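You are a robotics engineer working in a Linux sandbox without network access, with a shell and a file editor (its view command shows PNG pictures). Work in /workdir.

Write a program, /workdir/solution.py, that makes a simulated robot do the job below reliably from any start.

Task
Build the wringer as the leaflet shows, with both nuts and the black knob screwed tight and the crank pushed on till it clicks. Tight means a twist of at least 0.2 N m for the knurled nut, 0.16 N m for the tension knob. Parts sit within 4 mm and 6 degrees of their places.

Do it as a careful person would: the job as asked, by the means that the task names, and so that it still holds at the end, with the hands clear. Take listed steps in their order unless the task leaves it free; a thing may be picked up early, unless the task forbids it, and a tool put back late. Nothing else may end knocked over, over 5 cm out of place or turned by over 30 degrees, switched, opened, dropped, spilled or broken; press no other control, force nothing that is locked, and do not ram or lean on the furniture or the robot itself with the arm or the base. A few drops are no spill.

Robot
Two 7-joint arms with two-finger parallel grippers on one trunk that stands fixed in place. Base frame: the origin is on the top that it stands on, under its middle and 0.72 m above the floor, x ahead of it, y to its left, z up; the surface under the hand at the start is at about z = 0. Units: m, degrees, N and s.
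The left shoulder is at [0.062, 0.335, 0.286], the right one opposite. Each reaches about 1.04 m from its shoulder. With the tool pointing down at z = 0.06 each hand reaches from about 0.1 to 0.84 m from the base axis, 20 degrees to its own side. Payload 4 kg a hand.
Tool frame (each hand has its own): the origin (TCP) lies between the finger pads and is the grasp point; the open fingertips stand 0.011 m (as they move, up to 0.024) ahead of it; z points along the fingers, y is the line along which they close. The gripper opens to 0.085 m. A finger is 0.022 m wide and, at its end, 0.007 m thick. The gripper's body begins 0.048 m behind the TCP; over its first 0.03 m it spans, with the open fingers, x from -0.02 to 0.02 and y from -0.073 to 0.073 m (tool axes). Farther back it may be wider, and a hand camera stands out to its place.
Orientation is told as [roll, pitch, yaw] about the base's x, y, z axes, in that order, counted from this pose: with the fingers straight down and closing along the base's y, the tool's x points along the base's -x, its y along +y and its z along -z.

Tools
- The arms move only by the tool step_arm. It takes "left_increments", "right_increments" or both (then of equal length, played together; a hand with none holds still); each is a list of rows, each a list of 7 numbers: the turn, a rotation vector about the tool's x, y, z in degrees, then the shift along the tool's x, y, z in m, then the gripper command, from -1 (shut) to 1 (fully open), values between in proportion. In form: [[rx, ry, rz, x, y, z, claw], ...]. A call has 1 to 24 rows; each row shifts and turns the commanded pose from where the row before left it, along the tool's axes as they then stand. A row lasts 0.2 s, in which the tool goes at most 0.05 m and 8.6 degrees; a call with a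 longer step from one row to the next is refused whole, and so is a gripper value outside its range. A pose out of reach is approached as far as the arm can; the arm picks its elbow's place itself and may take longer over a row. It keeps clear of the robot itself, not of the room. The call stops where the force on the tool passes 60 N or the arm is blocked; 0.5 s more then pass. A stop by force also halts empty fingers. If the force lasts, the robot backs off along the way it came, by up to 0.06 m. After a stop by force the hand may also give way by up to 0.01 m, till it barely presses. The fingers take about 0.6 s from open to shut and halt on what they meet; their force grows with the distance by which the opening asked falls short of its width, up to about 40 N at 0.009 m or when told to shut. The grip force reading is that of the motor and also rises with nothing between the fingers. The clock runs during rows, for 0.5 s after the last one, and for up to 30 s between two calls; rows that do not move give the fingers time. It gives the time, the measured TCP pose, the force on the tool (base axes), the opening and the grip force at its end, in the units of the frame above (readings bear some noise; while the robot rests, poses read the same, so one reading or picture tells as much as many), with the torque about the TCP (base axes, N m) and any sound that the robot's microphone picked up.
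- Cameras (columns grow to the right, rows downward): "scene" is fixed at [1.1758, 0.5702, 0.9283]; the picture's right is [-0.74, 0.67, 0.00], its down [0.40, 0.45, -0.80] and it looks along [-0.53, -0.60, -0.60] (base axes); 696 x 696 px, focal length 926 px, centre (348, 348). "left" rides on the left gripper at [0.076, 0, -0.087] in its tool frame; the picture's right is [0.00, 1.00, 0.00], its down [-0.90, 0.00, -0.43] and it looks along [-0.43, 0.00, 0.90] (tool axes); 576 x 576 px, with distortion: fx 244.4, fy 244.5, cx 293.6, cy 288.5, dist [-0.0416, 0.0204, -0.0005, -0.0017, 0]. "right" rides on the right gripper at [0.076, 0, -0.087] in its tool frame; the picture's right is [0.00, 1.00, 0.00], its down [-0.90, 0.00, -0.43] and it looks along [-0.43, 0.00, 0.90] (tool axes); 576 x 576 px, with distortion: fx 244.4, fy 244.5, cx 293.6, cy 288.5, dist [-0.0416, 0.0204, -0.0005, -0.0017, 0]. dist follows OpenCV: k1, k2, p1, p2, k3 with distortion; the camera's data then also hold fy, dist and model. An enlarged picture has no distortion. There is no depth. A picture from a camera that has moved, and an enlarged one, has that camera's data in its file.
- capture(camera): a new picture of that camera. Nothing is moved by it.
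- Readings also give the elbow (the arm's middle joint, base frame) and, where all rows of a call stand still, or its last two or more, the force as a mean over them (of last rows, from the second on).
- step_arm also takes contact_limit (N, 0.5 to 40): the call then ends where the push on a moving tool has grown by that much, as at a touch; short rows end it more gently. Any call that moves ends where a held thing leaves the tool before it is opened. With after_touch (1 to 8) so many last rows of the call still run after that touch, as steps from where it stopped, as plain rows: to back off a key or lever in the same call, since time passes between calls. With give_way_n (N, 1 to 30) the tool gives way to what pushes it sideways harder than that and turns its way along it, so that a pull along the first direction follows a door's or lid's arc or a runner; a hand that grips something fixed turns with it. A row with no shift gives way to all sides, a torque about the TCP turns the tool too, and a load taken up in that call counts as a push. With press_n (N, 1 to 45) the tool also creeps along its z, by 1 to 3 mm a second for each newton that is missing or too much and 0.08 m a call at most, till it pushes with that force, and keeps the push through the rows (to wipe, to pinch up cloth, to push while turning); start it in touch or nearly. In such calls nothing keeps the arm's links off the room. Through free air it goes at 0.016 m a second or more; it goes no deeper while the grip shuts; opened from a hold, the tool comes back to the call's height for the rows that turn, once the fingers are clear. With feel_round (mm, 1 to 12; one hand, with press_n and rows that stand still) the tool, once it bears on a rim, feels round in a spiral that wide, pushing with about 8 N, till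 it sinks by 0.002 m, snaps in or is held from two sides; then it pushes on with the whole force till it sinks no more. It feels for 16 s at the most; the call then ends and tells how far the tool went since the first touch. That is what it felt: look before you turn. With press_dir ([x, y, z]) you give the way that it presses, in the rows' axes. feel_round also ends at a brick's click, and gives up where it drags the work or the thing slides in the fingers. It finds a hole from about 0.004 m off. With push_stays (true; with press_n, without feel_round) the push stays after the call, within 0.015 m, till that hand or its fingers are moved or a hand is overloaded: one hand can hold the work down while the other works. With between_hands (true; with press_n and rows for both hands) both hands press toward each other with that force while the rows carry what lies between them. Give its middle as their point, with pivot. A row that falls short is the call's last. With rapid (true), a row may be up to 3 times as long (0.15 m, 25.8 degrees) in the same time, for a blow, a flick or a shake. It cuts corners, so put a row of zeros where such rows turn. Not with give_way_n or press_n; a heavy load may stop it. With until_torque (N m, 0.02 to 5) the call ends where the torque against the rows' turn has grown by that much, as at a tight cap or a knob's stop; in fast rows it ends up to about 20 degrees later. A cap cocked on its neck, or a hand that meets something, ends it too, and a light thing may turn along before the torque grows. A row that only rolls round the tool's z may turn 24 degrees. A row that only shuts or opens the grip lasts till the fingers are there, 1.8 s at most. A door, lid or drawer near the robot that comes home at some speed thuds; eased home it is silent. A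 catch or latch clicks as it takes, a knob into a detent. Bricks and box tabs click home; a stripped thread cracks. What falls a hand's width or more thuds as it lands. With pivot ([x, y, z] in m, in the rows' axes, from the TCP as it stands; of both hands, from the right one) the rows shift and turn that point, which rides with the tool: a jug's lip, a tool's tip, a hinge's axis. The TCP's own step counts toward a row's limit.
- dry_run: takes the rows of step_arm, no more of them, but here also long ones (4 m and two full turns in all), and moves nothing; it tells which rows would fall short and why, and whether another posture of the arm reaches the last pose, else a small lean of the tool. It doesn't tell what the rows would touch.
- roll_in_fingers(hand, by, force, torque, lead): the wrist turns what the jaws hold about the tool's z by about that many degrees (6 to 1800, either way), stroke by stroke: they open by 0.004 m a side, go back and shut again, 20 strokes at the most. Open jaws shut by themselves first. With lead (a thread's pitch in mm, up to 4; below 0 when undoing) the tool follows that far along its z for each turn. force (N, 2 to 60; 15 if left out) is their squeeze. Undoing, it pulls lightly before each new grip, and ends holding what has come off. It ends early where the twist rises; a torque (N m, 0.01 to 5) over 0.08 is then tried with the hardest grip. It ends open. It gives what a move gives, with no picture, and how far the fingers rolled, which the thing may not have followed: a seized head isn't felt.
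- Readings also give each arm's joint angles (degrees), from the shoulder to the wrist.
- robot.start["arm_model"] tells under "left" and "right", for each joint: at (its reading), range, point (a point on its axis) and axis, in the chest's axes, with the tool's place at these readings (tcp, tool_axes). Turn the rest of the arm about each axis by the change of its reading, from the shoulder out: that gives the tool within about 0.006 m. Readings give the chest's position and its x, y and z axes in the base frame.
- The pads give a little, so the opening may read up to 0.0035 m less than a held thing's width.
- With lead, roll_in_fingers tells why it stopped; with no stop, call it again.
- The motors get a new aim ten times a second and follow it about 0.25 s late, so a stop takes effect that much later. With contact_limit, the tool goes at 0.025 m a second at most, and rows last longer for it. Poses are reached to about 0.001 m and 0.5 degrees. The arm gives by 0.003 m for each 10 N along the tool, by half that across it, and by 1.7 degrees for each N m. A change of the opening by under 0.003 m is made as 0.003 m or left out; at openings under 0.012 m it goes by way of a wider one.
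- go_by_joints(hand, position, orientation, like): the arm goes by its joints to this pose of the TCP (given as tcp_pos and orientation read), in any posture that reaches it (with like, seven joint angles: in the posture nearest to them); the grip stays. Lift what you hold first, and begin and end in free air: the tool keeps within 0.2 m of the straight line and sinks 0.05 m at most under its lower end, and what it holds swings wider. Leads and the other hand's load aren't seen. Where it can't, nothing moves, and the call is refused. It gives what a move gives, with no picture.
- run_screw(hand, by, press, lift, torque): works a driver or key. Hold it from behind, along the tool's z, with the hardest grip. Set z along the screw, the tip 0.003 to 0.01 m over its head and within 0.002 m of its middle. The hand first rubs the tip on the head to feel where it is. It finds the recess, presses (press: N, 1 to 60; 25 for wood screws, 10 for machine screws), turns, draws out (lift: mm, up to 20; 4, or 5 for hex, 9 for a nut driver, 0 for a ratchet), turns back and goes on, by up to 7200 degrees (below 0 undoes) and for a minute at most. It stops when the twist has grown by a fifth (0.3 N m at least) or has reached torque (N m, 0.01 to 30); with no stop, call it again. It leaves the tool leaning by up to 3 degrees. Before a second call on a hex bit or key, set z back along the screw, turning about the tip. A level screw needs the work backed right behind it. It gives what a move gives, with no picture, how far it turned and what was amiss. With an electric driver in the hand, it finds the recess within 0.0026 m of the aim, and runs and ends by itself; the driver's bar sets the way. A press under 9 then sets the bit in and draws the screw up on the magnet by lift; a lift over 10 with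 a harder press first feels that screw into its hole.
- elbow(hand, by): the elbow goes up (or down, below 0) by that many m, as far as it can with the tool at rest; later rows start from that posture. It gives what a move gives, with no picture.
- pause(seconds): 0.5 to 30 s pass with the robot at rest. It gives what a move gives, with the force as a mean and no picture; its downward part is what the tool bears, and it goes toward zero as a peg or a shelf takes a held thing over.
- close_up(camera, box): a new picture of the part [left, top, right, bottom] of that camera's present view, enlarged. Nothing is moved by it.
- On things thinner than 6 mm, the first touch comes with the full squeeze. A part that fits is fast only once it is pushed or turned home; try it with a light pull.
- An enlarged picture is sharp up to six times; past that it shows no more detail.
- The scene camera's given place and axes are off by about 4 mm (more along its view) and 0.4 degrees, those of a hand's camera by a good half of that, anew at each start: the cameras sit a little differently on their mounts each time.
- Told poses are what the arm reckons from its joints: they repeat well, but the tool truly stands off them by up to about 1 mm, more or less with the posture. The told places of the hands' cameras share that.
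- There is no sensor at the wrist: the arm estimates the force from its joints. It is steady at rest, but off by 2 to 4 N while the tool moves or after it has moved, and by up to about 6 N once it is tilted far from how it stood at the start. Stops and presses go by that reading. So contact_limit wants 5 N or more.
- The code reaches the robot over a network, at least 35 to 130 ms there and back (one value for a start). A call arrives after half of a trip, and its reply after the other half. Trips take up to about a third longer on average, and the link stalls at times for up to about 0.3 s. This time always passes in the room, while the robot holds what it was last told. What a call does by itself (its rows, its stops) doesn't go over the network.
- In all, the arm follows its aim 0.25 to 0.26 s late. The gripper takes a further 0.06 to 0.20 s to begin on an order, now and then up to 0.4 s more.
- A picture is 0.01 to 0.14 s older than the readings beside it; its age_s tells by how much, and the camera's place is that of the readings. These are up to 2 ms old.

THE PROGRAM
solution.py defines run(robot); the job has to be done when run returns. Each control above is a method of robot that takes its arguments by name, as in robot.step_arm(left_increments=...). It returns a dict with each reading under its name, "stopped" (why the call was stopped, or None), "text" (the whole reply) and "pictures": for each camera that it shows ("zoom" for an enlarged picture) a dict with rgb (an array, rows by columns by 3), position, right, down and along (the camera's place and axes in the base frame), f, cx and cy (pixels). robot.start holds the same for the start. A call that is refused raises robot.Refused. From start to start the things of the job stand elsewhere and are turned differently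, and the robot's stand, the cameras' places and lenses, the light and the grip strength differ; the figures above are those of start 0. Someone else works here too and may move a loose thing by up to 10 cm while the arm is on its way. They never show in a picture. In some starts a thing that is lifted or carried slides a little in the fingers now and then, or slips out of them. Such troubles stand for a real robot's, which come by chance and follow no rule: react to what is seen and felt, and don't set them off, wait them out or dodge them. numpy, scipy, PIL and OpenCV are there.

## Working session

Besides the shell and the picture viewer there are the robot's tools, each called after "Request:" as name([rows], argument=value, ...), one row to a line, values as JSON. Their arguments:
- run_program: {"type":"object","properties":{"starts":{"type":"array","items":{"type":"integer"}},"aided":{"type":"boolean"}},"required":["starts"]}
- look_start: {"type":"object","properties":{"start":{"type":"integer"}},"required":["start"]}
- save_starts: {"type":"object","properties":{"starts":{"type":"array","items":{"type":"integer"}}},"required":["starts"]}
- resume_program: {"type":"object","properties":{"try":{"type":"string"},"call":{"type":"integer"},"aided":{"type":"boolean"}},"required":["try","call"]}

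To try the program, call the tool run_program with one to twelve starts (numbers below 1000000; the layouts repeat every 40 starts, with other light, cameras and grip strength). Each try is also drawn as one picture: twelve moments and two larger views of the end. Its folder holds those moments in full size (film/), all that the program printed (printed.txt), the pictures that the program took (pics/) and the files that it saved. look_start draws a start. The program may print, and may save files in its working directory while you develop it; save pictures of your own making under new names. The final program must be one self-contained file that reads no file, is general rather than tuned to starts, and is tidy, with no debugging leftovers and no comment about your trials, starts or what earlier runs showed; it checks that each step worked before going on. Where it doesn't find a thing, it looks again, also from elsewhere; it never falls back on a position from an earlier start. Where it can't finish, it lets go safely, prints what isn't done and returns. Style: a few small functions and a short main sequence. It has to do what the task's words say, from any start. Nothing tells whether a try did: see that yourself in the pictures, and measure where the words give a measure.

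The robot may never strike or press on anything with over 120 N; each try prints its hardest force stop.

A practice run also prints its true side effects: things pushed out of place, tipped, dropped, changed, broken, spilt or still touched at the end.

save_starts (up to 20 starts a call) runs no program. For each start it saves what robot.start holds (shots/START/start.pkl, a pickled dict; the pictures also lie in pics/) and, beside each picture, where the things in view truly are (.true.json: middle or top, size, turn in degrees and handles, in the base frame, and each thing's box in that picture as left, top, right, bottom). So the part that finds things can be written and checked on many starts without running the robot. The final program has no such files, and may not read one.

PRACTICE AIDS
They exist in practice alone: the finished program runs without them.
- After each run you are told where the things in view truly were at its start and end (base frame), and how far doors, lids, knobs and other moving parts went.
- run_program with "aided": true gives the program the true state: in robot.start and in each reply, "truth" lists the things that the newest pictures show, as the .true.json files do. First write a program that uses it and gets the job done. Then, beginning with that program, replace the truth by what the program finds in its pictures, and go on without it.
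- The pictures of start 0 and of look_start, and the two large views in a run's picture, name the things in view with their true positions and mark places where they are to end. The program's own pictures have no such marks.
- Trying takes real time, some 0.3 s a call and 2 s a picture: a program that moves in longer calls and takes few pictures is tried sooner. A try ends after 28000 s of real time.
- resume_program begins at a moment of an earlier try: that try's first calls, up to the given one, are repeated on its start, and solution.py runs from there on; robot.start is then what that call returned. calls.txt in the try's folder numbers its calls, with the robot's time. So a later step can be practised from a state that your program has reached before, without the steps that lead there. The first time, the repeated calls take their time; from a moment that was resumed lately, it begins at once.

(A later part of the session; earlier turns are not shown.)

```bash
cd /workdir && cat src/70_job.py; cat dev/trace.py
```

```text
# ---------------------------------------------------------------- taking a part and bringing it to its place

IN_HAND = (1.5, 1, 3, 1, 5, 1)
TOUCH = 8
TRIES = 12


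def around(shape, at, margin):
    return apply(at, box(*zip(shape.corners.min(0) - margin, shape.corners.max(0) + margin)))


def inspect(hand, bench, plan):
    """Look closely at a loose part, from beside and from behind the planned grip, and note how it lies."""
    part, behind, bodies = plan.part, plan.tool @ shift(z=-STAND_OFF), obstacles(bench, None)
    beside = max((behind @ shift(x, y, -35) for x, y in ((0, 60), (0, -60), (50, 0), (-50, 0))),
                 key=lambda tool: (hand.joints_for(tool) is not None, clearance(tool, plan.opening, bodies)))
    views, shape, others = [], part.kind.shape, bench.standing(part)
    for tool in (beside, behind):
        hand.travel(tool, bench.bodies())
        views.append(hand.look(around(shape, part.at, 14)))
    found = polished(part.kind, fit(shape, part.at, views, others), views, others)
    if found.share < SURE:
        anew = bench.search(part.kind, views, apply(part.at, shape.middle), 60 + shape.radius, part)
        found = best([found, anew] if anew else [found])
    if found.share < LIKELY:
        bench.forget(part)
        raise Mishap(f"the {part.kind.name} is no longer where it was")
    part.at = found.at


def close_on(hand, tool, width, squeeze=np.inf):
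    """Come down the tool's axis, feeling for anything in the way, and shut the fingers on a thing so wide."""
    reached = hand.move(tool @ shift(z=-12), 10, contact_limit=TOUCH)
    reached = reached and hand.follow([tool @ shift(z=-back) for back in (9, 6, 3, 0)], contact_limit=TOUCH)
    if reached or hand.is_near(tool, 3, 3):
        hand.grip(width - squeeze)
        if abs(hand.opening - width) < min(5.5, squeeze - 1.5):
            return
        hand.grip(max(width, hand.opening) + 15)
    hand.move(hand.pose @ shift(z=-40), 20)
    raise Mishap("the fingers did not close on the part")


def take(hand, bench, plan):
    behind = plan.tool @ shift(z=-STAND_OFF)
    hand.command = plan.opening
    if hand.is_near(behind, 15, 12):
        hand.move(behind)
    else:
        hand.travel(behind, bench.bodies())
    close_on(hand, plan.tool, plan.grip.width, plan.part.kind.squeeze)
    bench.loose.remove(plan.part)
    held = inverse(hand.pose) @ plan.part.at @ plan.twin
    hand.load = Part(plan.part.kind, shift(y=(inverse(plan.grip.at) - held)[1, 3]) @ held, plan.grip.width)
    hand.move(shift(z=25) @ hand.pose, 9)


def track_frame(bench, views, others=()):
    others = [*others] + [body for body in bench.standing() if body[0] is not FRAME]
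    found = fit(FRAME, level(bench.frame), views, others, (2, 2, 0.8, 0.05, 0.05, 0.5))
    if found.share < LIKELY:
        found = shaken(FRAME, found, views, others, (9, 9, 0.8, 0.05, 0.05, 3), np.eye(3))
    if found.share > LIKELY:
        bench.frame = found.at


def tip_offset(bench, step, goal, view, others):
    """How far across the way in the tip that a part goes onto stands from its seat."""
    name, tip = step.onto
    host = min((part for part in bench.fitted if part.kind.name == name), key=lambda part: np.linalg.norm((part.at - goal)[:3, 3]))
    spread = (0.6, 1, 0.3, 2, 2, 1) if name == "block" else (0.6, 1.2, 0.3, 0.1, 0.1, 0.3)
    found = fit(host.kind.shape, bench.frame @ host.at, [view], others + bench.standing(host), spread)
    if found.share > LIKELY:
        host.at = inverse(bench.frame) @ found.at
    offset = apply(host.at, tip) - goal[:3, 3]
    return np.clip(offset - step.way * (offset @ step.way), -2.5, 2.5)


def sight(hand, bench, step, goal):
    """Look at the held part and the frame in one picture; returns the tool's pose with the part at its goal."""
    load, shape = hand.load, hand.load.kind.shape
    mouth = bench.frame @ pose(-step.way * step.entry) @ goal
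    view = hand.look(np.vstack([around(shape, hand.pose @ load.at, 10), around(shape, mouth, 30), around(shape, bench.frame @ goal, 0)]))
    axes = view.tool[:3, :3]
    held = fit(shape, view.tool @ load.at, [view], [], IN_HAND, axes)
    slid = shaken(shape, held, [view], [], (8, 1, 8, 1, 12, 1), axes)
    held = slid if slid.evidence > 1.17 * held.evidence else held
    if held.share > LIKELY:
        load.at = inverse(view.tool) @ held.at
    others = [(shape, view.tool @ load.at)]
    track_frame(bench, [view], others)
    if step.onto:
        goal = pose(tip_offset(bench, step, goal, view, others)) @ goal
    return bench.frame @ goal @ inverse(load.at)


def aim(hand, bench, step, goal, back):
    """Sight the held part on its goal, once more if that takes a real move; returns the tool's pose at the goal."""
    seated = sight(hand, bench, step, goal)
    if hand.is_near(back @ seated, 7, 5):
        return seated
    if np.isinf(strain([seated, back @ seated], hand) + crowding([(seated, hand.load.width)], obstacles(bench, None))):
        raise Mishap(f"the {step.kind.name} has slid too far in the fingers")
    hand.move(back @ seated, 10, contact_limit=TOUCH)
    return sight(hand, bench, step, goal)


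def slide_in(hand, seated, way, entry):
    """Bring the held part along its way till it touches; returns how far short of its seat that leaves it."""
    def short():
        return (seated - hand.pose)[:3, 3] @ way

    def push(limit):
        hand.follow([pose(-way * rise) @ seated for rise in np.arange(short() - 2, -5, -3)], contact_limit=limit)

    if hand.move(pose(-way * (entry + 6)) @ seated, 8, contact_limit=TOUCH):
        push(TOUCH)
    if entry and 3 < short() < entry + 5:
        hand.follow([hand.pose] * 4, press_n=12, feel_round=3, press_dir=(way @ hand.pose[:3, :3]).tolist())
        if 3 < short():
            push(TOUCH + 4)
    return short()


def deliver(hand, bench, step, goal):
    """Carry the held part to a goal (the frame's own frame) and let it go there; returns where that was."""
    way = bench.frame[:3, :3] @ step.way
    back = pose(-way * (step.entry + HOVER))
    hand.travel(back @ bench.frame @ goal @ inverse(hand.load.at), bench.bodies())
    for allowed in (3, 4, 5, 6):
        seated = aim(hand, bench, step, goal, back)
        if -7 < slide_in(hand, seated, way, step.entry) < (min(step.entry * 0.6, allowed) if step.entry else 3 * allowed):
            break
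        hand.move(back @ seated, 10)
    else:
        raise Mishap(f"the {step.kind.name} would not go in")
    load, hand.load = hand.load, None
    at = hand.pose @ load.at
    hand.grip(load.width + RELEASE)
    hand.move(hand.pose @ shift(z=-40), 10, contact_limit=15)
    hand.move(shift(z=max(25, step.entry)) @ hand.pose)
    return at


def set_down(hand, bench, goal):
    kind = hand.load.kind
    bench.loose.append(Part(kind, deliver(hand, bench, Step(kind, [goal], 0, []), goal)))


def put_aside(hand, bench):
    """Lay the held part down on a free spot."""
    load, grip = hand.load, Grip(inverse(hand.load.at), hand.load.width, 0)
    for ups in (load.kind.ups, [(hand.pose @ load.at)[2, :3]]):
        rests = lying_places(bench, load, ups, hand)
        _, index = way_to_leave(rests, grip, -Z, 0, MOST_LEAN, obstacles(bench, None), hand)
        if index is not None:
            return set_down(hand, bench, inverse(bench.frame) @ rests[index])
    raise Mishap(f"there is no room to lay the {load.kind.name} down")


def seen_near(hand, bench, kind, seats, slack, without=None):
    """Look for a part at any of these seats, from more places if in doubt; returns its fit and how far off it lies."""
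    def judge(views):
        others, results = bench.standing(without), []
        for seat in bench.frame @ np.array(seats):
            found = fit(shape, seat, views, others, (2, 2, 2, 3, 3, 3))
            found = shaken(shape, found, views, others) if len(views) > 1 else found
            moved = apply(found.at, shape.corners) - apply(seat, shape.corners)
            results.append((found, max(np.abs(moved[:, 2]).max(), np.linalg.norm(moved.mean(0)))))
        return max(results, key=lambda result: result[0].merit)

    shape, spot = kind.shape, apply(bench.frame @ seats[0], kind.shape.middle)
    found, off = judge([hand.look(around(shape, bench.frame @ seats[0], 25))])
    if found.share < SURE or off > slack:
        views = two_views(hand, bench, spot, 430, shape.radius + 40, (-90, 90))
        track_frame(bench, views)
        found, off = judge(views)
    return found, off


def is_seated(hand, bench, step, seat, left_at):
    """Whether a part that left the fingers at this pose now sits in its seat; if not, it is noted as loose or missing."""
    bench.last_seen[step.kind] = apply(left_at, step.kind.shape.middle)
    from_seat = inverse(bench.frame @ seat) @ left_at
    if np.linalg.norm(from_seat[:2, 3]) > 30:
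        return False
    seat = seat @ heading(from_seat) if step.pitch else seat
    found, off = seen_near(hand, bench, step.kind, [seat], step.slack)
    if found.share > LIKELY and off < step.slack:
        bench.fitted.append(Part(step.kind, seat))
        return True
    if found.share > SURE:
        bench.loose.append(Part(step.kind, found.at))
    raise Mishap(f"the {step.kind.name} is not in its seat")


def choose(hand, bench, step, seat, parts):
    plan = min((plan_step(bench, step, seat, part, hand) for part in parts), key=lambda plan: plan.cost)
    if plan.cost == np.inf:
        bench.forget(parts[0])
        raise Mishap(f"there is no way to grip the {step.kind.name}")
    return plan


def bring(hand, bench, step, seat):
    """Take a part of the step's kind to its seat, or to a better place to start from; True if it is seated."""
    if step.kind in bench.missing():
        hand.command = FULLY_OPEN
        look_for(hand, bench, step.kind)
    plan = choose(hand, bench, step, seat, [part for part in bench.loose if part.kind is step.kind])
    hand.command = min(plan.opening + 15, FULLY_OPEN)
    inspect(hand, bench, plan)
    plan = choose(hand, bench, step, seat, [plan.part])
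    take(hand, bench, plan)
    if plan.seats:
        return is_seated(hand, bench, step, seat, deliver(hand, bench, step, plan.goal))
    set_down(hand, bench, plan.goal)
    return False


def fit_part(hand, bench, step, seat):
    for _ in range(TRIES):
        try:
            if hand.lost:
                left_at, hand.load, hand.lost = hand.pose @ hand.load.at, None, False
                if is_seated(hand, bench, step, seat, left_at):
                    return
            if hand.load:
                put_aside(hand, bench)
            if bring(hand, bench, step, seat):
                return
        except Mishap as mishap:
            print(f"Trying again: {mishap}.")
    raise Mishap(f"the {step.kind.name} could not be fitted")


# ---------------------------------------------------------------- tightening, and the crank's click

THREAD_TURNS, TIGHT = 6, 0.32


def grip_fitted(hand, bench, part, grips, twins):
    """Shut the fingers on a fitted part with the easiest of the grips."""
    at, bodies = bench.frame @ part.at, obstacles(bench, part)
    options = [(*way_to_take(replace(part.kind, twins=twins), at, grip, bodies, hand), grip) for grip in grips]
    _, choice, grip = min(options, key=lambda option: option[0] + option[2].cost)
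    if choice is None:
        raise Mishap(f"the {part.kind.name} is out of reach")
    tool, hand.command = at @ choice[0] @ grip.at, choice[1]
    hand.travel(tool @ shift(z=-45), bench.bodies())
    close_on(hand, tool, grip.width)
    return grip


def wind(hand, bench, step, part):
    """Turn a threaded part till the twist has twice in a row risen to tight; False if it doesn't."""
    grip = grip_fitted(hand, bench, part, [grip for grip in step.grips if lean(grip.at) < 1], part.kind.twins)
    tight = 0
    for _ in range(7):
        stopped = hand.call("roll_in_fingers", hand=hand.name, by=1800, lead=step.pitch, torque=TIGHT)
        tight = tight + 1 if "torque asked for" in (stopped or "") else 0
        if tight == 2:
            break
    hand.grip(grip.width + 15)
    hand.move(shift(z=50) @ hand.pose)
    return tight == 2


def screw_down(hand, bench, step):
    """Turn the part that was fitted last till it is tight and seen to be home."""
    part = bench.fitted[-1]
    homes = [shift(z=-THREAD_TURNS * step.pitch) @ part.at @ turn(Z, spin) for spin in range(0, 60, 12)]
    for _ in range(3):
        try:
            tight = wind(hand, bench, step, part)
        except Mishap as mishap:
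            print(f"Trying again: {mishap}.")
            tight = False
        found, off = seen_near(hand, bench, part.kind, homes, 3, part)
        if found.share > LIKELY:
            seen = inverse(bench.frame) @ found.at
            part.at = shift(*part.at[:2, 3], seen[2, 3]) @ heading(seen)
        if tight and off < 3:
            return
    raise Mishap(f"the {part.kind.name} did not come tight")


def poke(hand, bench, part, point, way):
    """The easiest pose in which the shut fingertips touch a point of a part, to push it along a way."""
    options, bodies = [], obstacles(bench, part)
    for tilt, aside, roll in itertools.product(range(25, 76, 10), (0, -20, 20), range(0, 360, 90)):
        axes = turn(Z, aside) @ turn(np.cross(-Z, way), tilt) @ turn(Z, roll) @ DOWN
        pads = apply(axes, np.vstack(fingers(0).pieces[:2]))
        tool = pose(point - pads[pads @ way > (pads @ way).max() - 1.5].mean(0)) @ axes
        if np.isfinite(strain([tool, pose(-30 * way) @ tool, shift(z=200) @ tool], hand)):
            options.append((abs(tilt - 55) / 15 + abs(aside) / 15 + (hand.joints_for(tool)[6] / 130) ** 4, tool))
    _, tool = cheapest(options, lambda tool: crowding([(tool, 0), (pose(-30 * way) @ tool, 0)], bodies))
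    if tool is None:
        raise Mishap(f"the {part.kind.name} is out of reach")
    return tool


def push_crank(left, right, bench):
    """Hold the wringer by its bridge with one hand and push the crank with the other, harder and harder till it clicks."""
    crank, bridge = bench.fitted[-1], next(part for part in bench.fitted if part.kind.name == "bridge")
    way = -bench.frame[:3, 1]
    tool = poke(left, bench, crank, apply(bench.frame @ crank.at, (0, 25.8, 0)), way)
    grip_fitted(right, bench, bridge, pinches((0, -65, 7), X, 60, 7, NEAR_UPRIGHT), [np.eye(4)])
    try:
        left.command = 0
        left.travel(pose(-30 * way) @ tool, bench.bodies())
        left.move(pose(5 * way) @ tool, 5, contact_limit=TOUCH)
        for force in (15, 25, 35, 45):
            if not left.clicked:
                left.follow([left.pose] * 8, press_n=force, press_dir=(way @ left.pose[:3, :3]).tolist())
        if not left.clicked:
            left.move(pose(16 * way) @ tool, 1)
        left.move(pose(-30 * way) @ tool, 10)
    finally:
        right.grip(FULLY_OPEN)
        right.move(right.pose @ shift(z=-60), 15)


def click_crank(left, right, bench):
    for _ in range(3):
        if left.clicked or right.clicked:
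            return
        try:
            push_crank(left, right, bench)
        except Mishap as mishap:
            print(f"Trying again: {mishap}.")
    if not left.clicked:
        raise Mishap("the crank did not click")


# ---------------------------------------------------------------- the job

def make_room(left, right):
    for hand in (left, right):
        hand.move(shift(z=max(0, ALOFT - hand.pose[2, 3])) @ hand.pose)
    left.swing_to(PARKED["left"])


def assemble(left, right, bench, todo):
    while todo:
        step, seat = todo[0]
        right.clicked = False
        fit_part(right, bench, step, seat)
        if step.pitch:
            screw_down(right, bench, step)
        if step.kind.name == "crank":
            click_crank(left, right, bench)
        todo.pop(0)


def withdraw(hand, bench):
    """Lay down whatever is still held, and take the hand out of the way."""
    with suppress(Mishap):
        if hand.load and not hand.lost:
            put_aside(hand, bench)
    with suppress(Mishap):
        hand.load = None
        hand.park(bench.bodies())


def run(robot):
    left, right, bench = Hand(robot, "left"), Hand(robot, "right"), Bench()
    todo = [(step, seat) for step in LEAFLET for seat in step.seats]
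    try:
        make_room(left, right)
        take_stock(right, bench)
        assemble(left, right, bench, todo)
    except Mishap as mishap:
        print(f"Stopped: {mishap}. Not done: {', '.join(step.kind.name for step, _ in todo)}.")
    for hand in (left, right):
        withdraw(hand, bench)

# ================================================================ DEV TRACE (not part of the final program)
import pickle,time,os,sys
cv2.setNumThreads(1)
np.set_printoptions(precision=1,suppress=True,linewidth=200)
class T: calls=0;looks=0;bench=None;hands=None;truth={};t0=time.time();tag=''
def P(*a):
    with open('log.txt','a') as f:print(*a,file=f)
def brief(t):return f"{t[:3,3]} {Rotation.from_matrix(t[:3,:3]).as_euler('xyz',degrees=True)}"
def state(b):return dict(board=b.board,frame=b.frame,last_seen={k.name:v for k,v in b.last_seen.items()},loose=[(p.kind.name,p.at) for p in b.loose],fitted=[(p.kind.name,p.at) for p in b.fitted])
class Spy:
    def __init__(s,robot):s.r=robot;s.start=robot.start;s.Refused=robot.Refused;s.tiles=[]
    def __getattr__(s,name):
        def f(**k):
            r=getattr(s.r,name)(**k);T.calls+=1
            if 'truth' in r:
                tr=r['truth'];T.truth=tr['things'] if isinstance(tr,dict) else tr
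            if name=='close_up':
                s.tiles.append({a:b for a,b in r['pictures']['zoom'].items() if a!='rgb'}|{'call':T.calls});return r
            h=k.get('hand') or ('left' if 'left_increments' in k else 'right')
            o={a:(len(b) if a.endswith('increments') else b) for a,b in k.items() if a not in('hand','position','orientation','like','press_dir')}
            extra=[l for l in r['text'].split('\n') if not l.startswith(('left_','right_','chest','time','left joints','right joints','truth','stopped','heard')) and l.strip()]
            P(f"   [{T.calls}] {r['time']:.1f} {name[:5]} {h[0]} {list(o.values()) if len(o)==1 else o} p{np.array(r[h+'_tcp_pos'])*1000} o{r[h+'_orientation']} F{r[h+'_force']} w{r[h+'_grip_width']*1000:.1f} j{np.array(r[h+'_joint angles']).round().astype(int)}",('STOP '+r['stopped'][:90]) if r['stopped'] else '',('HEARD '+str(r['heard'])) if r.get('heard') else '',' | '.join(extra)[:260])
            return r
        return f
_look=Hand.look
def look(self,points):
    self.robot.tiles=[];v=_look(self,points);T.looks+=1
    rec=dict(n=T.looks,tag=T.tag,tiles=self.robot.tiles,mount=self.mount,correction=self.correction,opening=round(self.opening),truth=T.truth,state=state(T.bench),load=self.load and (self.load.kind.name,self.load.at))
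    with open('looks.pkl','ab') as f:pickle.dump(rec,f)
    P(f'   look #{T.looks} {T.tag} f={v.f:.0f} calls {rec["tiles"][0]["call"]}..');return v
Hand.look=look
def traced(name,show=lambda r,*a:''):
    g=globals()[name]
    def f(*a,**k):
        old=T.tag;T.tag=name;t=time.process_time()
        try:r=g(*a,**k)
        except Mishap as m:P(f'  {name} MISHAP: {m}');raise
        finally:T.tag=old
        P(f'  {name} ({time.process_time()-t:.1f}s)',show(r,*a));return r
    globals()[name]=f
NAMES={'fork':'bearing fork','block':'pressure block','buffer':'rubber buffer','bar':'pressure bar','bridge':'bridge plate','nut':'knurled nut','knob':'tension knob'}
def versus(kind,at,truth=None):
    c=apply(at,kind.shape.middle);tr=[x for x in (truth or T.truth) if x['name']==NAMES.get(kind.name,kind.name)]
    if not tr:return ''
    x=min(tr,key=lambda x:np.linalg.norm(np.array(x['centre'])*1000-c))
    return f"err{c-np.array(x['centre'])*1000} tilt {angle(at[:3,2],Z):.1f}/{x['tilt']}"
def showfit(kind,f):return f'{kind.name} none' if not f else f'{kind.name} {f.share:.2f}/{f.amount:.0f} {brief(f.at)} {versus(kind,f.at)}'
traced('find',lambda r,k,*a:showfit(k,r))
_bench=Bench.__init__
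def bench_init(self):_bench(self);T.bench=self
Bench.__init__=bench_init
```

Request:
run_program(starts=[25,29,6,8,10,11,13,14,15,16], aided=true)

```text
start 25: the program ran to its end; ended at 1514 s after 580 calls; force stops 0; side effects: none; picture: runs/021_start25/film.png
truly, at the start (base frame, m): drip pan middle [0.435, 0.105, 0.021], turned 180.0 degrees; drive roller middle [0.541, -0.271, 0.03], turned 180.0 degrees; pressure roller middle [0.614, -0.28, 0.03], turned 180.0 degrees; bearing fork middle [0.45, -0.065, 0.039], turned 90.0 degrees; pressure block middle [0.56, -0.087, 0.032], turned -70.0 degrees; rubber buffer middle [0.663, -0.066, 0.011], turned -84.0 degrees; bearing fork middle [0.365, -0.096, 0.039], turned -109.0 degrees; pressure block middle [0.507, -0.014, 0.032], turned -83.0 degrees; rubber buffer middle [0.402, -0.027, 0.017], turned 42.0 degrees; pressure bar middle [0.485, -0.495, 0.021], turned 180.0 degrees; bridge plate middle [0.485, -0.665, 0.024], turned 180.0 degrees; feed board middle [0.485, -0.573, 0.021], turned 180.0 degrees; knurled nut middle [0.511, 0.161, 0.009], turned 178.0 degrees; knurled nut middle [0.636, 0.143, 0.017], turned 1.0 degrees; tension knob middle [0.586, 0.011, 0.027], turned 80.0 degrees; crank middle [0.361, 0.006, 0.049], turned -180.0 degrees
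truly, at the end (base frame, m): drip pan middle [0.4, -0.28, 0.037], turned -90.0 degrees; drive roller middle [0.4, -0.273, 0.094], turned 180.0 degrees; pressure roller middle [0.401, -0.282, 0.135], turned 0.0 degrees; bearing fork middle [0.4, -0.406, 0.109], turned 90.0 degrees; pressure block middle [0.399, -0.406, 0.164], turned -90.0 degrees; rubber buffer middle [0.4, -0.156, 0.171], turned -115.0 degrees; bearing fork middle [0.4, -0.156, 0.109], turned 90.0 degrees; pressure block middle [0.4, -0.156, 0.164], turned -90.0 degrees; rubber buffer middle [0.4, -0.406, 0.171], turned 36.0 degrees; pressure bar middle [0.399, -0.282, 0.183], turned 90.0 degrees; bridge plate middle [0.401, -0.28, 0.206], turned 90.0 degrees; feed board middle [0.461, -0.28, 0.105], turned -90.0 degrees; knurled nut middle [0.423, -0.405, 0.22], turned 128.0 degrees; knurled nut middle [0.377, -0.155, 0.22], turned -34.0 degrees; tension knob middle [0.401, -0.28, 0.212], turned -36.0 degrees; crank middle [0.402, -0.1, 0.065], turned -1.0 degrees
Trying again: the fingers did not close on the part.
Trying again: the drip pan is not in its seat.
Trying again: the knob is no longer where it was.

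start 29: the program ran to its end; ended at 1423 s after 559 calls; force stops 0; side effects: none; picture: runs/021_start29/film.png
truly, at the start (base frame, m): drip pan middle [0.316, 0.113, 0.02], turned 79.0 degrees; drive roller middle [0.391, -0.321, 0.03], turned 180.0 degrees; pressure roller middle [0.464, -0.33, 0.03], turned 180.0 degrees; bearing fork middle [0.297, -0.134, 0.039], turned -114.0 degrees; pressure block middle [0.533, -0.138, 0.011], turned -27.0 degrees; rubber buffer middle [0.303, -0.078, 0.017], turned -95.0 degrees; bearing fork middle [0.386, -0.117, 0.039], turned -83.0 degrees; pressure block middle [0.38, -0.065, 0.032], turned 90.0 degrees; rubber buffer middle [0.466, -0.051, 0.017], turned -79.0 degrees; pressure bar middle [0.335, -0.545, 0.021], turned 180.0 degrees; bridge plate middle [0.335, -0.715, 0.024], turned 180.0 degrees; feed board middle [0.335, -0.623, 0.021], turned 180.0 degrees; knurled nut middle [0.438, 0.032, 0.017], turned 53.0 degrees; knurled nut middle [0.438, 0.097, 0.017], turned -14.0 degrees; tension knob middle [0.515, 0.099, 0.018], turned -60.0 degrees; crank middle [0.211, -0.044, 0.049], turned -180.0 degrees
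truly, at the end (base frame, m): drip pan middle [0.25, -0.33, 0.037], turned 90.0 degrees; drive roller middle [0.249, -0.323, 0.094], turned -180.0 degrees; pressure roller middle [0.25, -0.332, 0.135], turned -180.0 degrees; bearing fork middle [0.249, -0.206, 0.109], turned 90.0 degrees; pressure block middle [0.25, -0.205, 0.164], turned 90.0 degrees; rubber buffer middle [0.25, -0.206, 0.171], turned -145.0 degrees; bearing fork middle [0.249, -0.456, 0.109], turned -90.0 degrees; pressure block middle [0.25, -0.456, 0.164], turned 90.0 degrees; rubber buffer middle [0.25, -0.456, 0.171], turned -108.0 degrees; pressure bar middle [0.252, -0.331, 0.183], turned 90.0 degrees; bridge plate middle [0.25, -0.33, 0.206], turned 90.0 degrees; feed board middle [0.311, -0.329, 0.105], turned 90.0 degrees; knurled nut middle [0.273, -0.455, 0.22], turned -38.0 degrees; knurled nut middle [0.227, -0.205, 0.22], turned -43.0 degrees; tension knob middle [0.25, -0.33, 0.212], turned 0.0 degrees; crank middle [0.249, -0.15, 0.065], turned -176.0 degrees
Trying again: the fingers did not close on the part.
Trying again: the fingers did not close on the part.

start 6: the program ran to its end; ended at 1360 s after 515 calls; force stops 0; side effects: none; picture: runs/021_start6/film.png
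truly, at the start (base frame, m): drip pan middle [0.481, 0.092, 0.021], turned -136.0 degrees; drive roller middle [0.541, -0.321, 0.03], turned 180.0 degrees; pressure roller middle [0.614, -0.33, 0.03], turned 180.0 degrees; bearing fork middle [0.45, -0.115, 0.039], turned 90.0 degrees; pressure block middle [0.53, -0.12, 0.032], turned 90.0 degrees; rubber buffer middle [0.478, -0.153, 0.017], turned 89.0 degrees; bearing fork middle [0.366, -0.139, 0.039], turned -146.0 degrees; pressure block middle [0.547, -0.048, 0.032], turned 112.0 degrees; rubber buffer middle [0.632, -0.071, 0.017], turned -41.0 degrees; pressure bar middle [0.485, -0.545, 0.021], turned 180.0 degrees; bridge plate middle [0.485, -0.715, 0.024], turned 180.0 degrees; feed board middle [0.485, -0.623, 0.021], turned 180.0 degrees; knurled nut middle [0.61, -0.01, 0.017], turned 90.0 degrees; knurled nut middle [0.657, 0.015, 0.009], turned 150.0 degrees; tension knob middle [0.648, 0.077, 0.018], turned 142.0 degrees; crank middle [0.361, -0.044, 0.049], turned -180.0 degrees
truly, at the end (base frame, m): drip pan middle [0.4, -0.33, 0.037], turned 90.0 degrees; drive roller middle [0.4, -0.323, 0.094], turned 180.0 degrees; pressure roller middle [0.401, -0.332, 0.135], turned 180.0 degrees; bearing fork middle [0.4, -0.456, 0.109], turned 90.0 degrees; pressure block middle [0.399, -0.456, 0.164], turned 90.0 degrees; rubber buffer middle [0.399, -0.205, 0.171], turned -23.0 degrees; bearing fork middle [0.4, -0.206, 0.109], turned 90.0 degrees; pressure block middle [0.399, -0.206, 0.164], turned 90.0 degrees; rubber buffer middle [0.398, -0.456, 0.171], turned -50.0 degrees; pressure bar middle [0.399, -0.331, 0.183], turned 90.0 degrees; bridge plate middle [0.4, -0.33, 0.206], turned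 90.0 degrees; feed board middle [0.461, -0.33, 0.105], turned 90.0 degrees; knurled nut middle [0.423, -0.455, 0.22], turned 18.0 degrees; knurled nut middle [0.377, -0.205, 0.22], turned 100.0 degrees; tension knob middle [0.4, -0.33, 0.212], turned 2.0 degrees; crank middle [0.4, -0.15, 0.065], turned -1.0 degrees
Trying again: the knob is no longer where it was.

start 8: the program ran to its end; ended at 1414 s after 549 calls; force stops 0; side effects: none; picture: runs/021_start8/film.png
truly, at the start (base frame, m): drip pan middle [0.412, 0.113, 0.02], turned 72.0 degrees; drive roller middle [0.491, -0.321, 0.03], turned 180.0 degrees; pressure roller middle [0.564, -0.33, 0.03], turned 180.0 degrees; bearing fork middle [0.319, -0.146, 0.039], turned -150.0 degrees; pressure block middle [0.379, -0.144, 0.032], turned 117.0 degrees; rubber buffer middle [0.531, -0.13, 0.017], turned 84.0 degrees; bearing fork middle [0.557, -0.06, 0.039], turned -107.0 degrees; pressure block middle [0.48, -0.065, 0.032], turned 90.0 degrees; rubber buffer middle [0.481, -0.107, 0.017], turned 96.0 degrees; pressure bar middle [0.435, -0.545, 0.021], turned 180.0 degrees; bridge plate middle [0.402, -0.75, 0.023], turned 15.0 degrees; feed board middle [0.435, -0.623, 0.021], turned 180.0 degrees; knurled nut middle [0.605, 0.021, 0.01], turned 10.0 degrees; knurled nut middle [0.318, 0.056, 0.017], turned 177.0 degrees; tension knob middle [0.509, 0.072, 0.027], turned -179.0 degrees; crank middle [0.311, -0.044, 0.049], turned -180.0 degrees
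truly, at the end (base frame, m): drip pan middle [0.35, -0.331, 0.037], turned -90.0 degrees; drive roller middle [0.35, -0.323, 0.094], turned 180.0 degrees; pressure roller middle [0.349, -0.332, 0.135], turned 0.0 degrees; bearing fork middle [0.35, -0.206, 0.109], turned 90.0 degrees; pressure block middle [0.35, -0.206, 0.164], turned 90.0 degrees; rubber buffer middle [0.351, -0.206, 0.171], turned 72.0 degrees; bearing fork middle [0.35, -0.456, 0.109], turned -90.0 degrees; pressure block middle [0.35, -0.456, 0.164], turned 90.0 degrees; rubber buffer middle [0.35, -0.456, 0.171], turned 74.0 degrees; bridge plate middle [0.351, -0.33, 0.206], turned -90.0 degrees; feed board middle [0.411, -0.331, 0.105], turned 90.0 degrees; knurled nut middle [0.327, -0.206, 0.22], turned -42.0 degrees; knurled nut middle [0.373, -0.456, 0.22], turned 88.0 degrees; tension knob middle [0.351, -0.33, 0.212], turned 0.0 degrees; crank middle [0.351, -0.15, 0.065], turned -1.0 degrees; wringer frame middle [0.362, -0.331, 0.117], turned 90.0 degrees
Trying again: the knob is no longer where it was.
Trying again: the knob has slid too far in the fingers.

start 10: the program ran to its end; ended at 1366 s after 530 calls; force stops 0; side effects: none; picture: runs/021_start10/film.png
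truly, at the start (base frame, m): drip pan middle [0.435, 0.005, 0.021], turned 180.0 degrees; drive roller middle [0.541, -0.371, 0.03], turned 180.0 degrees; pressure roller middle [0.614, -0.38, 0.03], turned 180.0 degrees; bearing fork middle [0.466, -0.187, 0.039], turned 53.0 degrees; pressure block middle [0.53, -0.17, 0.032], turned 90.0 degrees; rubber buffer middle [0.596, -0.156, 0.017], turned -137.0 degrees; bearing fork middle [0.45, -0.105, 0.039], turned 90.0 degrees; pressure block middle [0.534, -0.096, 0.032], turned -53.0 degrees; rubber buffer middle [0.403, -0.143, 0.017], turned 109.0 degrees; pressure bar middle [0.485, -0.595, 0.021], turned 180.0 degrees; bridge plate middle [0.485, -0.765, 0.024], turned 180.0 degrees; feed board middle [0.485, -0.673, 0.021], turned 180.0 degrees; knurled nut middle [0.616, -0.077, 0.017], turned -168.0 degrees; knurled nut middle [0.577, 0.022, 0.017], turned -166.0 degrees; tension knob middle [0.48, -0.056, 0.026], turned 179.0 degrees; crank middle [0.361, -0.094, 0.049], turned -180.0 degrees
truly, at the end (base frame, m): drip pan middle [0.4, -0.381, 0.037], turned 90.0 degrees; drive roller middle [0.401, -0.373, 0.094], turned 180.0 degrees; pressure roller middle [0.399, -0.382, 0.135], turned 0.0 degrees; bearing fork middle [0.4, -0.256, 0.109], turned -90.0 degrees; pressure block middle [0.4, -0.506, 0.164], turned 90.0 degrees; rubber buffer middle [0.4, -0.505, 0.171], turned -155.0 degrees; bearing fork middle [0.4, -0.506, 0.109], turned 90.0 degrees; pressure block middle [0.401, -0.256, 0.164], turned -90.0 degrees; rubber buffer middle [0.401, -0.256, 0.171], turned 107.0 degrees; pressure bar middle [0.4, -0.382, 0.183], turned 90.0 degrees; bridge plate middle [0.4, -0.38, 0.206],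 turned 90.0 degrees; feed board middle [0.462, -0.38, 0.105], turned 90.0 degrees; knurled nut middle [0.423, -0.505, 0.22], turned 117.0 degrees; knurled nut middle [0.377, -0.255, 0.22], turned 157.0 degrees; tension knob middle [0.4, -0.38, 0.212], turned -82.0 degrees; crank middle [0.402, -0.2, 0.065], turned -1.0 degrees
Trying again: there is no way to grip the knob.

start 11: the program ran to its end; ended at 1393 s after 498 calls; force stops 0; side effects: none; picture: runs/021_start11/film.png
truly, at the start (base frame, m): drip pan middle [0.435, 0.055, 0.021], turned 180.0 degrees; drive roller middle [0.541, -0.321, 0.03], turned 180.0 degrees; pressure roller middle [0.614, -0.33, 0.03], turned 180.0 degrees; bearing fork middle [0.41, -0.11, 0.039], turned 118.0 degrees; pressure block middle [0.477, -0.122, 0.032], turned 72.0 degrees; rubber buffer middle [0.607, -0.161, 0.017], turned 50.0 degrees; bearing fork middle [0.45, -0.055, 0.039], turned 90.0 degrees; pressure block middle [0.53, -0.065, 0.032], turned 90.0 degrees; rubber buffer middle [0.655, -0.065, 0.012], turned 8.0 degrees; pressure bar middle [0.485, -0.545, 0.021], turned 180.0 degrees; bridge plate middle [0.485, -0.715, 0.024], turned 180.0 degrees; feed board middle [0.485, -0.623, 0.021], turned 180.0 degrees; knurled nut middle [0.655, -0.151, 0.009], turned -88.0 degrees; knurled nut middle [0.577, 0.076, 0.017], turned 19.0 degrees; tension knob middle [0.628, 0.062, 0.026], turned -75.0 degrees; crank middle [0.361, -0.044, 0.049], turned -180.0 degrees
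truly, at the end (base frame, m): drip pan middle [0.401, -0.329, 0.037], turned 90.0 degrees; drive roller middle [0.4, -0.323, 0.094], turned 0.0 degrees; pressure roller middle [0.401, -0.332, 0.135], turned 180.0 degrees; bearing fork middle [0.4, -0.456, 0.109], turned 90.0 degrees; pressure block middle [0.4, -0.206, 0.164], turned 90.0 degrees; rubber buffer middle [0.399, -0.456, 0.171], turned 34.0 degrees; bearing fork middle [0.4, -0.206, 0.109], turned 90.0 degrees; pressure block middle [0.399, -0.456, 0.164], turned 90.0 degrees; rubber buffer middle [0.399, -0.205, 0.171], turned -7.0 degrees; pressure bar middle [0.399, -0.332, 0.183], turned 90.0 degrees; bridge plate middle [0.401, -0.329, 0.206], turned 90.0 degrees; feed board middle [0.461, -0.33, 0.105], turned 90.0 degrees; knurled nut middle [0.377, -0.205, 0.22], turned -158.0 degrees; knurled nut middle [0.423, -0.455, 0.22], turned -43.0 degrees; tension knob middle [0.401, -0.329, 0.212], turned 75.0 degrees; crank middle [0.401, -0.15, 0.065], turned -2.0 degrees

start 13: the program ran to its end; ended at 1517 s after 526 calls; force stops 0; side effects: none; picture: runs/021_start13/film.png
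truly, at the start (base frame, m): drip pan middle [0.471, 0.157, 0.02], turned -76.0 degrees; drive roller middle [0.541, -0.271, 0.03], turned 180.0 degrees; pressure roller middle [0.614, -0.28, 0.03], turned 180.0 degrees; bearing fork middle [0.356, -0.073, 0.039], turned -125.0 degrees; pressure block middle [0.566, -0.083, 0.032], turned 172.0 degrees; rubber buffer middle [0.446, -0.102, 0.017], turned -82.0 degrees; bearing fork middle [0.439, -0.037, 0.039], turned -167.0 degrees; pressure block middle [0.639, -0.1, 0.032], turned 52.0 degrees; rubber buffer middle [0.497, -0.094, 0.017], turned 155.0 degrees; pressure bar middle [0.485, -0.495, 0.021], turned 180.0 degrees; bridge plate middle [0.476, -0.709, 0.02], turned -19.0 degrees; feed board middle [0.485, -0.573, 0.021], turned 180.0 degrees; knurled nut middle [0.642, 0.161, 0.009], turned 139.0 degrees; knurled nut middle [0.572, 0.159, 0.009], turned 114.0 degrees; tension knob middle [0.589, 0.089, 0.027], turned 178.0 degrees; crank middle [0.361, 0.006, 0.049], turned -180.0 degrees
truly, at the end (base frame, m): drip pan middle [0.4, -0.281, 0.037], turned 90.0 degrees; drive roller middle [0.4, -0.273, 0.094], turned 180.0 degrees; pressure roller middle [0.399, -0.281, 0.136], turned 0.0 degrees; bearing fork middle [0.4, -0.155, 0.109], turned -90.0 degrees; pressure block middle [0.4, -0.405, 0.164], turned 90.0 degrees; rubber buffer middle [0.4, -0.155, 0.171], turned -109.0 degrees; bearing fork middle [0.399, -0.406, 0.109], turned 90.0 degrees; pressure block middle [0.401, -0.155, 0.164], turned 90.0 degrees; rubber buffer middle [0.401, -0.405, 0.171], turned 119.0 degrees; pressure bar middle [0.401, -0.281, 0.183], turned 90.0 degrees; bridge plate middle [0.4, -0.281, 0.206],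 turned -90.0 degrees; feed board middle [0.461, -0.28, 0.105], turned -90.0 degrees; knurled nut middle [0.423, -0.406, 0.22], turned 39.0 degrees; knurled nut middle [0.377, -0.155, 0.22], turned 82.0 degrees; tension knob middle [0.4, -0.281, 0.212], turned -151.0 degrees; crank middle [0.401, -0.1, 0.065], turned -179.0 degrees
Trying again: the fingers did not close on the part.
Trying again: there is no way to grip the buffer.

start 14: the program ran to its end; ended at 1325 s after 482 calls; force stops 0; side effects: none; picture: runs/021_start14/film.png
truly, at the start (base frame, m): drip pan middle [0.386, 0.065, 0.019], turned -5.0 degrees; drive roller middle [0.541, -0.371, 0.03], turned 180.0 degrees; pressure roller middle [0.614, -0.38, 0.03], turned 180.0 degrees; bearing fork middle [0.441, -0.184, 0.039], turned -134.0 degrees; pressure block middle [0.394, -0.172, 0.032], turned -177.0 degrees; rubber buffer middle [0.63, -0.205, 0.017], turned -27.0 degrees; bearing fork middle [0.462, -0.097, 0.039], turned -128.0 degrees; pressure block middle [0.543, -0.109, 0.032], turned 35.0 degrees; rubber buffer middle [0.61, -0.12, 0.017], turned 90.0 degrees; pressure bar middle [0.485, -0.595, 0.021], turned 180.0 degrees; bridge plate middle [0.542, -0.827, 0.017], turned -31.0 degrees; feed board middle [0.485, -0.673, 0.021], turned 180.0 degrees; knurled nut middle [0.327, -0.199, 0.017], turned -70.0 degrees; knurled nut middle [0.633, -0.058, 0.017], turned 47.0 degrees; tension knob middle [0.576, 0.037, 0.027], turned 78.0 degrees; crank middle [0.361, -0.094, 0.049], turned -180.0 degrees
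truly, at the end (base frame, m): drip pan middle [0.4, -0.38, 0.037], turned -90.0 degrees; drive roller middle [0.4, -0.373, 0.094], turned 180.0 degrees; pressure roller middle [0.401, -0.382, 0.135], turned 180.0 degrees; bearing fork middle [0.4, -0.506, 0.109], turned -90.0 degrees; pressure block middle [0.399, -0.256, 0.164], turned 90.0 degrees; rubber buffer middle [0.399, -0.256, 0.171], turned -90.0 degrees; bearing fork middle [0.4, -0.256, 0.109], turned -90.0 degrees; pressure block middle [0.399, -0.506, 0.164], turned 90.0 degrees; rubber buffer middle [0.4, -0.506, 0.171], turned 72.0 degrees; pressure bar middle [0.398, -0.382, 0.183], turned 90.0 degrees; bridge plate middle [0.4, -0.38, 0.206], turned -90.0 degrees; feed board middle [0.461, -0.38, 0.105], turned 90.0 degrees; knurled nut middle [0.377, -0.255, 0.22], turned -136.0 degrees; knurled nut middle [0.423, -0.505, 0.22], turned -83.0 degrees; tension knob middle [0.4, -0.38, 0.212], turned -29.0 degrees; crank middle [0.401, -0.2, 0.065], turned -6.0 degrees
Trying again: the knob is no longer where it was.

start 15: the program ran to its end; ended at 1339 s after 490 calls; force stops 0; side effects: none; picture: runs/021_start15/film.png
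truly, at the start (base frame, m): drip pan middle [0.316, 0.062, 0.02], turned -7.0 degrees; drive roller middle [0.541, -0.321, 0.03], turned 180.0 degrees; pressure roller middle [0.614, -0.33, 0.03], turned 180.0 degrees; bearing fork middle [0.353, -0.136, 0.039], turned 32.0 degrees; pressure block middle [0.517, -0.072, 0.032], turned 76.0 degrees; rubber buffer middle [0.637, -0.143, 0.017], turned 149.0 degrees; bearing fork middle [0.519, -0.125, 0.039], turned -51.0 degrees; pressure block middle [0.423, -0.126, 0.032], turned -11.0 degrees; rubber buffer middle [0.593, -0.131, 0.017], turned 126.0 degrees; pressure bar middle [0.485, -0.545, 0.021], turned 180.0 degrees; bridge plate middle [0.485, -0.715, 0.024], turned 180.0 degrees; feed board middle [0.485, -0.623, 0.021], turned 180.0 degrees; knurled nut middle [0.486, 0.024, 0.017], turned -116.0 degrees; knurled nut middle [0.55, 0.113, 0.01], turned 164.0 degrees; tension knob middle [0.553, -0.005, 0.036], turned 90.0 degrees; crank middle [0.361, -0.044, 0.049], turned -180.0 degrees
truly, at the end (base frame, m): drip pan middle [0.4, -0.33, 0.037], turned -90.0 degrees; drive roller middle [0.4, -0.323, 0.094], turned 180.0 degrees; pressure roller middle [0.401, -0.329, 0.135], turned 180.0 degrees; bearing fork middle [0.4, -0.205, 0.109], turned -90.0 degrees; pressure block middle [0.399, -0.455, 0.164], turned 90.0 degrees; rubber buffer middle [0.399, -0.204, 0.171], turned 138.0 degrees; bearing fork middle [0.4, -0.456, 0.109], turned -90.0 degrees; pressure block middle [0.4, -0.205, 0.164], turned -90.0 degrees; rubber buffer middle [0.399, -0.455, 0.171], turned 109.0 degrees; pressure bar middle [0.399, -0.331, 0.183], turned 90.0 degrees; bridge plate middle [0.401, -0.33, 0.206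], turned 90.0 degrees; feed board middle [0.461, -0.331, 0.105], turned 90.0 degrees; knurled nut middle [0.423, -0.455, 0.22], turned 165.0 degrees; knurled nut middle [0.377, -0.205, 0.22], turned 48.0 degrees; tension knob middle [0.401, -0.33, 0.212], turned 31.0 degrees; crank middle [0.401, -0.15, 0.065], turned -1.0 degrees

start 16: the program ran to its end; ended at 1358 s after 505 calls; force stops 0; side effects: none; picture: runs/021_start16/film.png
truly, at the start (base frame, m): drip pan middle [0.435, 0.105, 0.021], turned 180.0 degrees; drive roller middle [0.541, -0.271, 0.03], turned 180.0 degrees; pressure roller middle [0.614, -0.28, 0.03], turned 180.0 degrees; bearing fork middle [0.436, -0.037, 0.039], turned -61.0 degrees; pressure block middle [0.379, -0.072, 0.032], turned -164.0 degrees; rubber buffer middle [0.622, -0.096, 0.017], turned -140.0 degrees; bearing fork middle [0.501, -0.066, 0.039], turned -169.0 degrees; pressure block middle [0.53, -0.015, 0.032], turned 90.0 degrees; rubber buffer middle [0.557, -0.063, 0.017], turned 7.0 degrees; pressure bar middle [0.485, -0.495, 0.021], turned 180.0 degrees; bridge plate middle [0.456, -0.703, 0.021], turned -6.0 degrees; feed board middle [0.485, -0.573, 0.021], turned 180.0 degrees; knurled nut middle [0.656, 0.053, 0.009], turned 60.0 degrees; knurled nut middle [0.659, 0.115, 0.008], turned 30.0 degrees; tension knob middle [0.588, 0.1, 0.027], turned -3.0 degrees; crank middle [0.361, 0.006, 0.049], turned -180.0 degrees
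truly, at the end (base frame, m): drip pan middle [0.4, -0.281, 0.037], turned 90.0 degrees; drive roller middle [0.399, -0.271, 0.094], turned 180.0 degrees; pressure roller middle [0.4, -0.282, 0.135], turned 0.0 degrees; bearing fork middle [0.399, -0.406, 0.109], turned -90.0 degrees; pressure block middle [0.4, -0.156, 0.164], turned 90.0 degrees; rubber buffer middle [0.4, -0.156, 0.171], turned -155.0 degrees; bearing fork middle [0.4, -0.156, 0.109], turned 90.0 degrees; pressure block middle [0.4, -0.406, 0.164], turned 90.0 degrees; rubber buffer middle [0.4, -0.406, 0.171], turned -23.0 degrees; pressure bar middle [0.401, -0.281, 0.183], turned 90.0 degrees; bridge plate middle [0.4, -0.28, 0.206], turned -90.0 degrees; feed board middle [0.461, -0.279, 0.105], turned -90.0 degrees; knurled nut middle [0.377, -0.155, 0.22], turned 10.0 degrees; knurled nut middle [0.423, -0.405, 0.22], turned -11.0 degrees; tension knob middle [0.4, -0.28, 0.212], turned -31.0 degrees; crank middle [0.4, -0.098, 0.065], turned -2.0 degrees
Trying again: the knob is no longer where it was.
```

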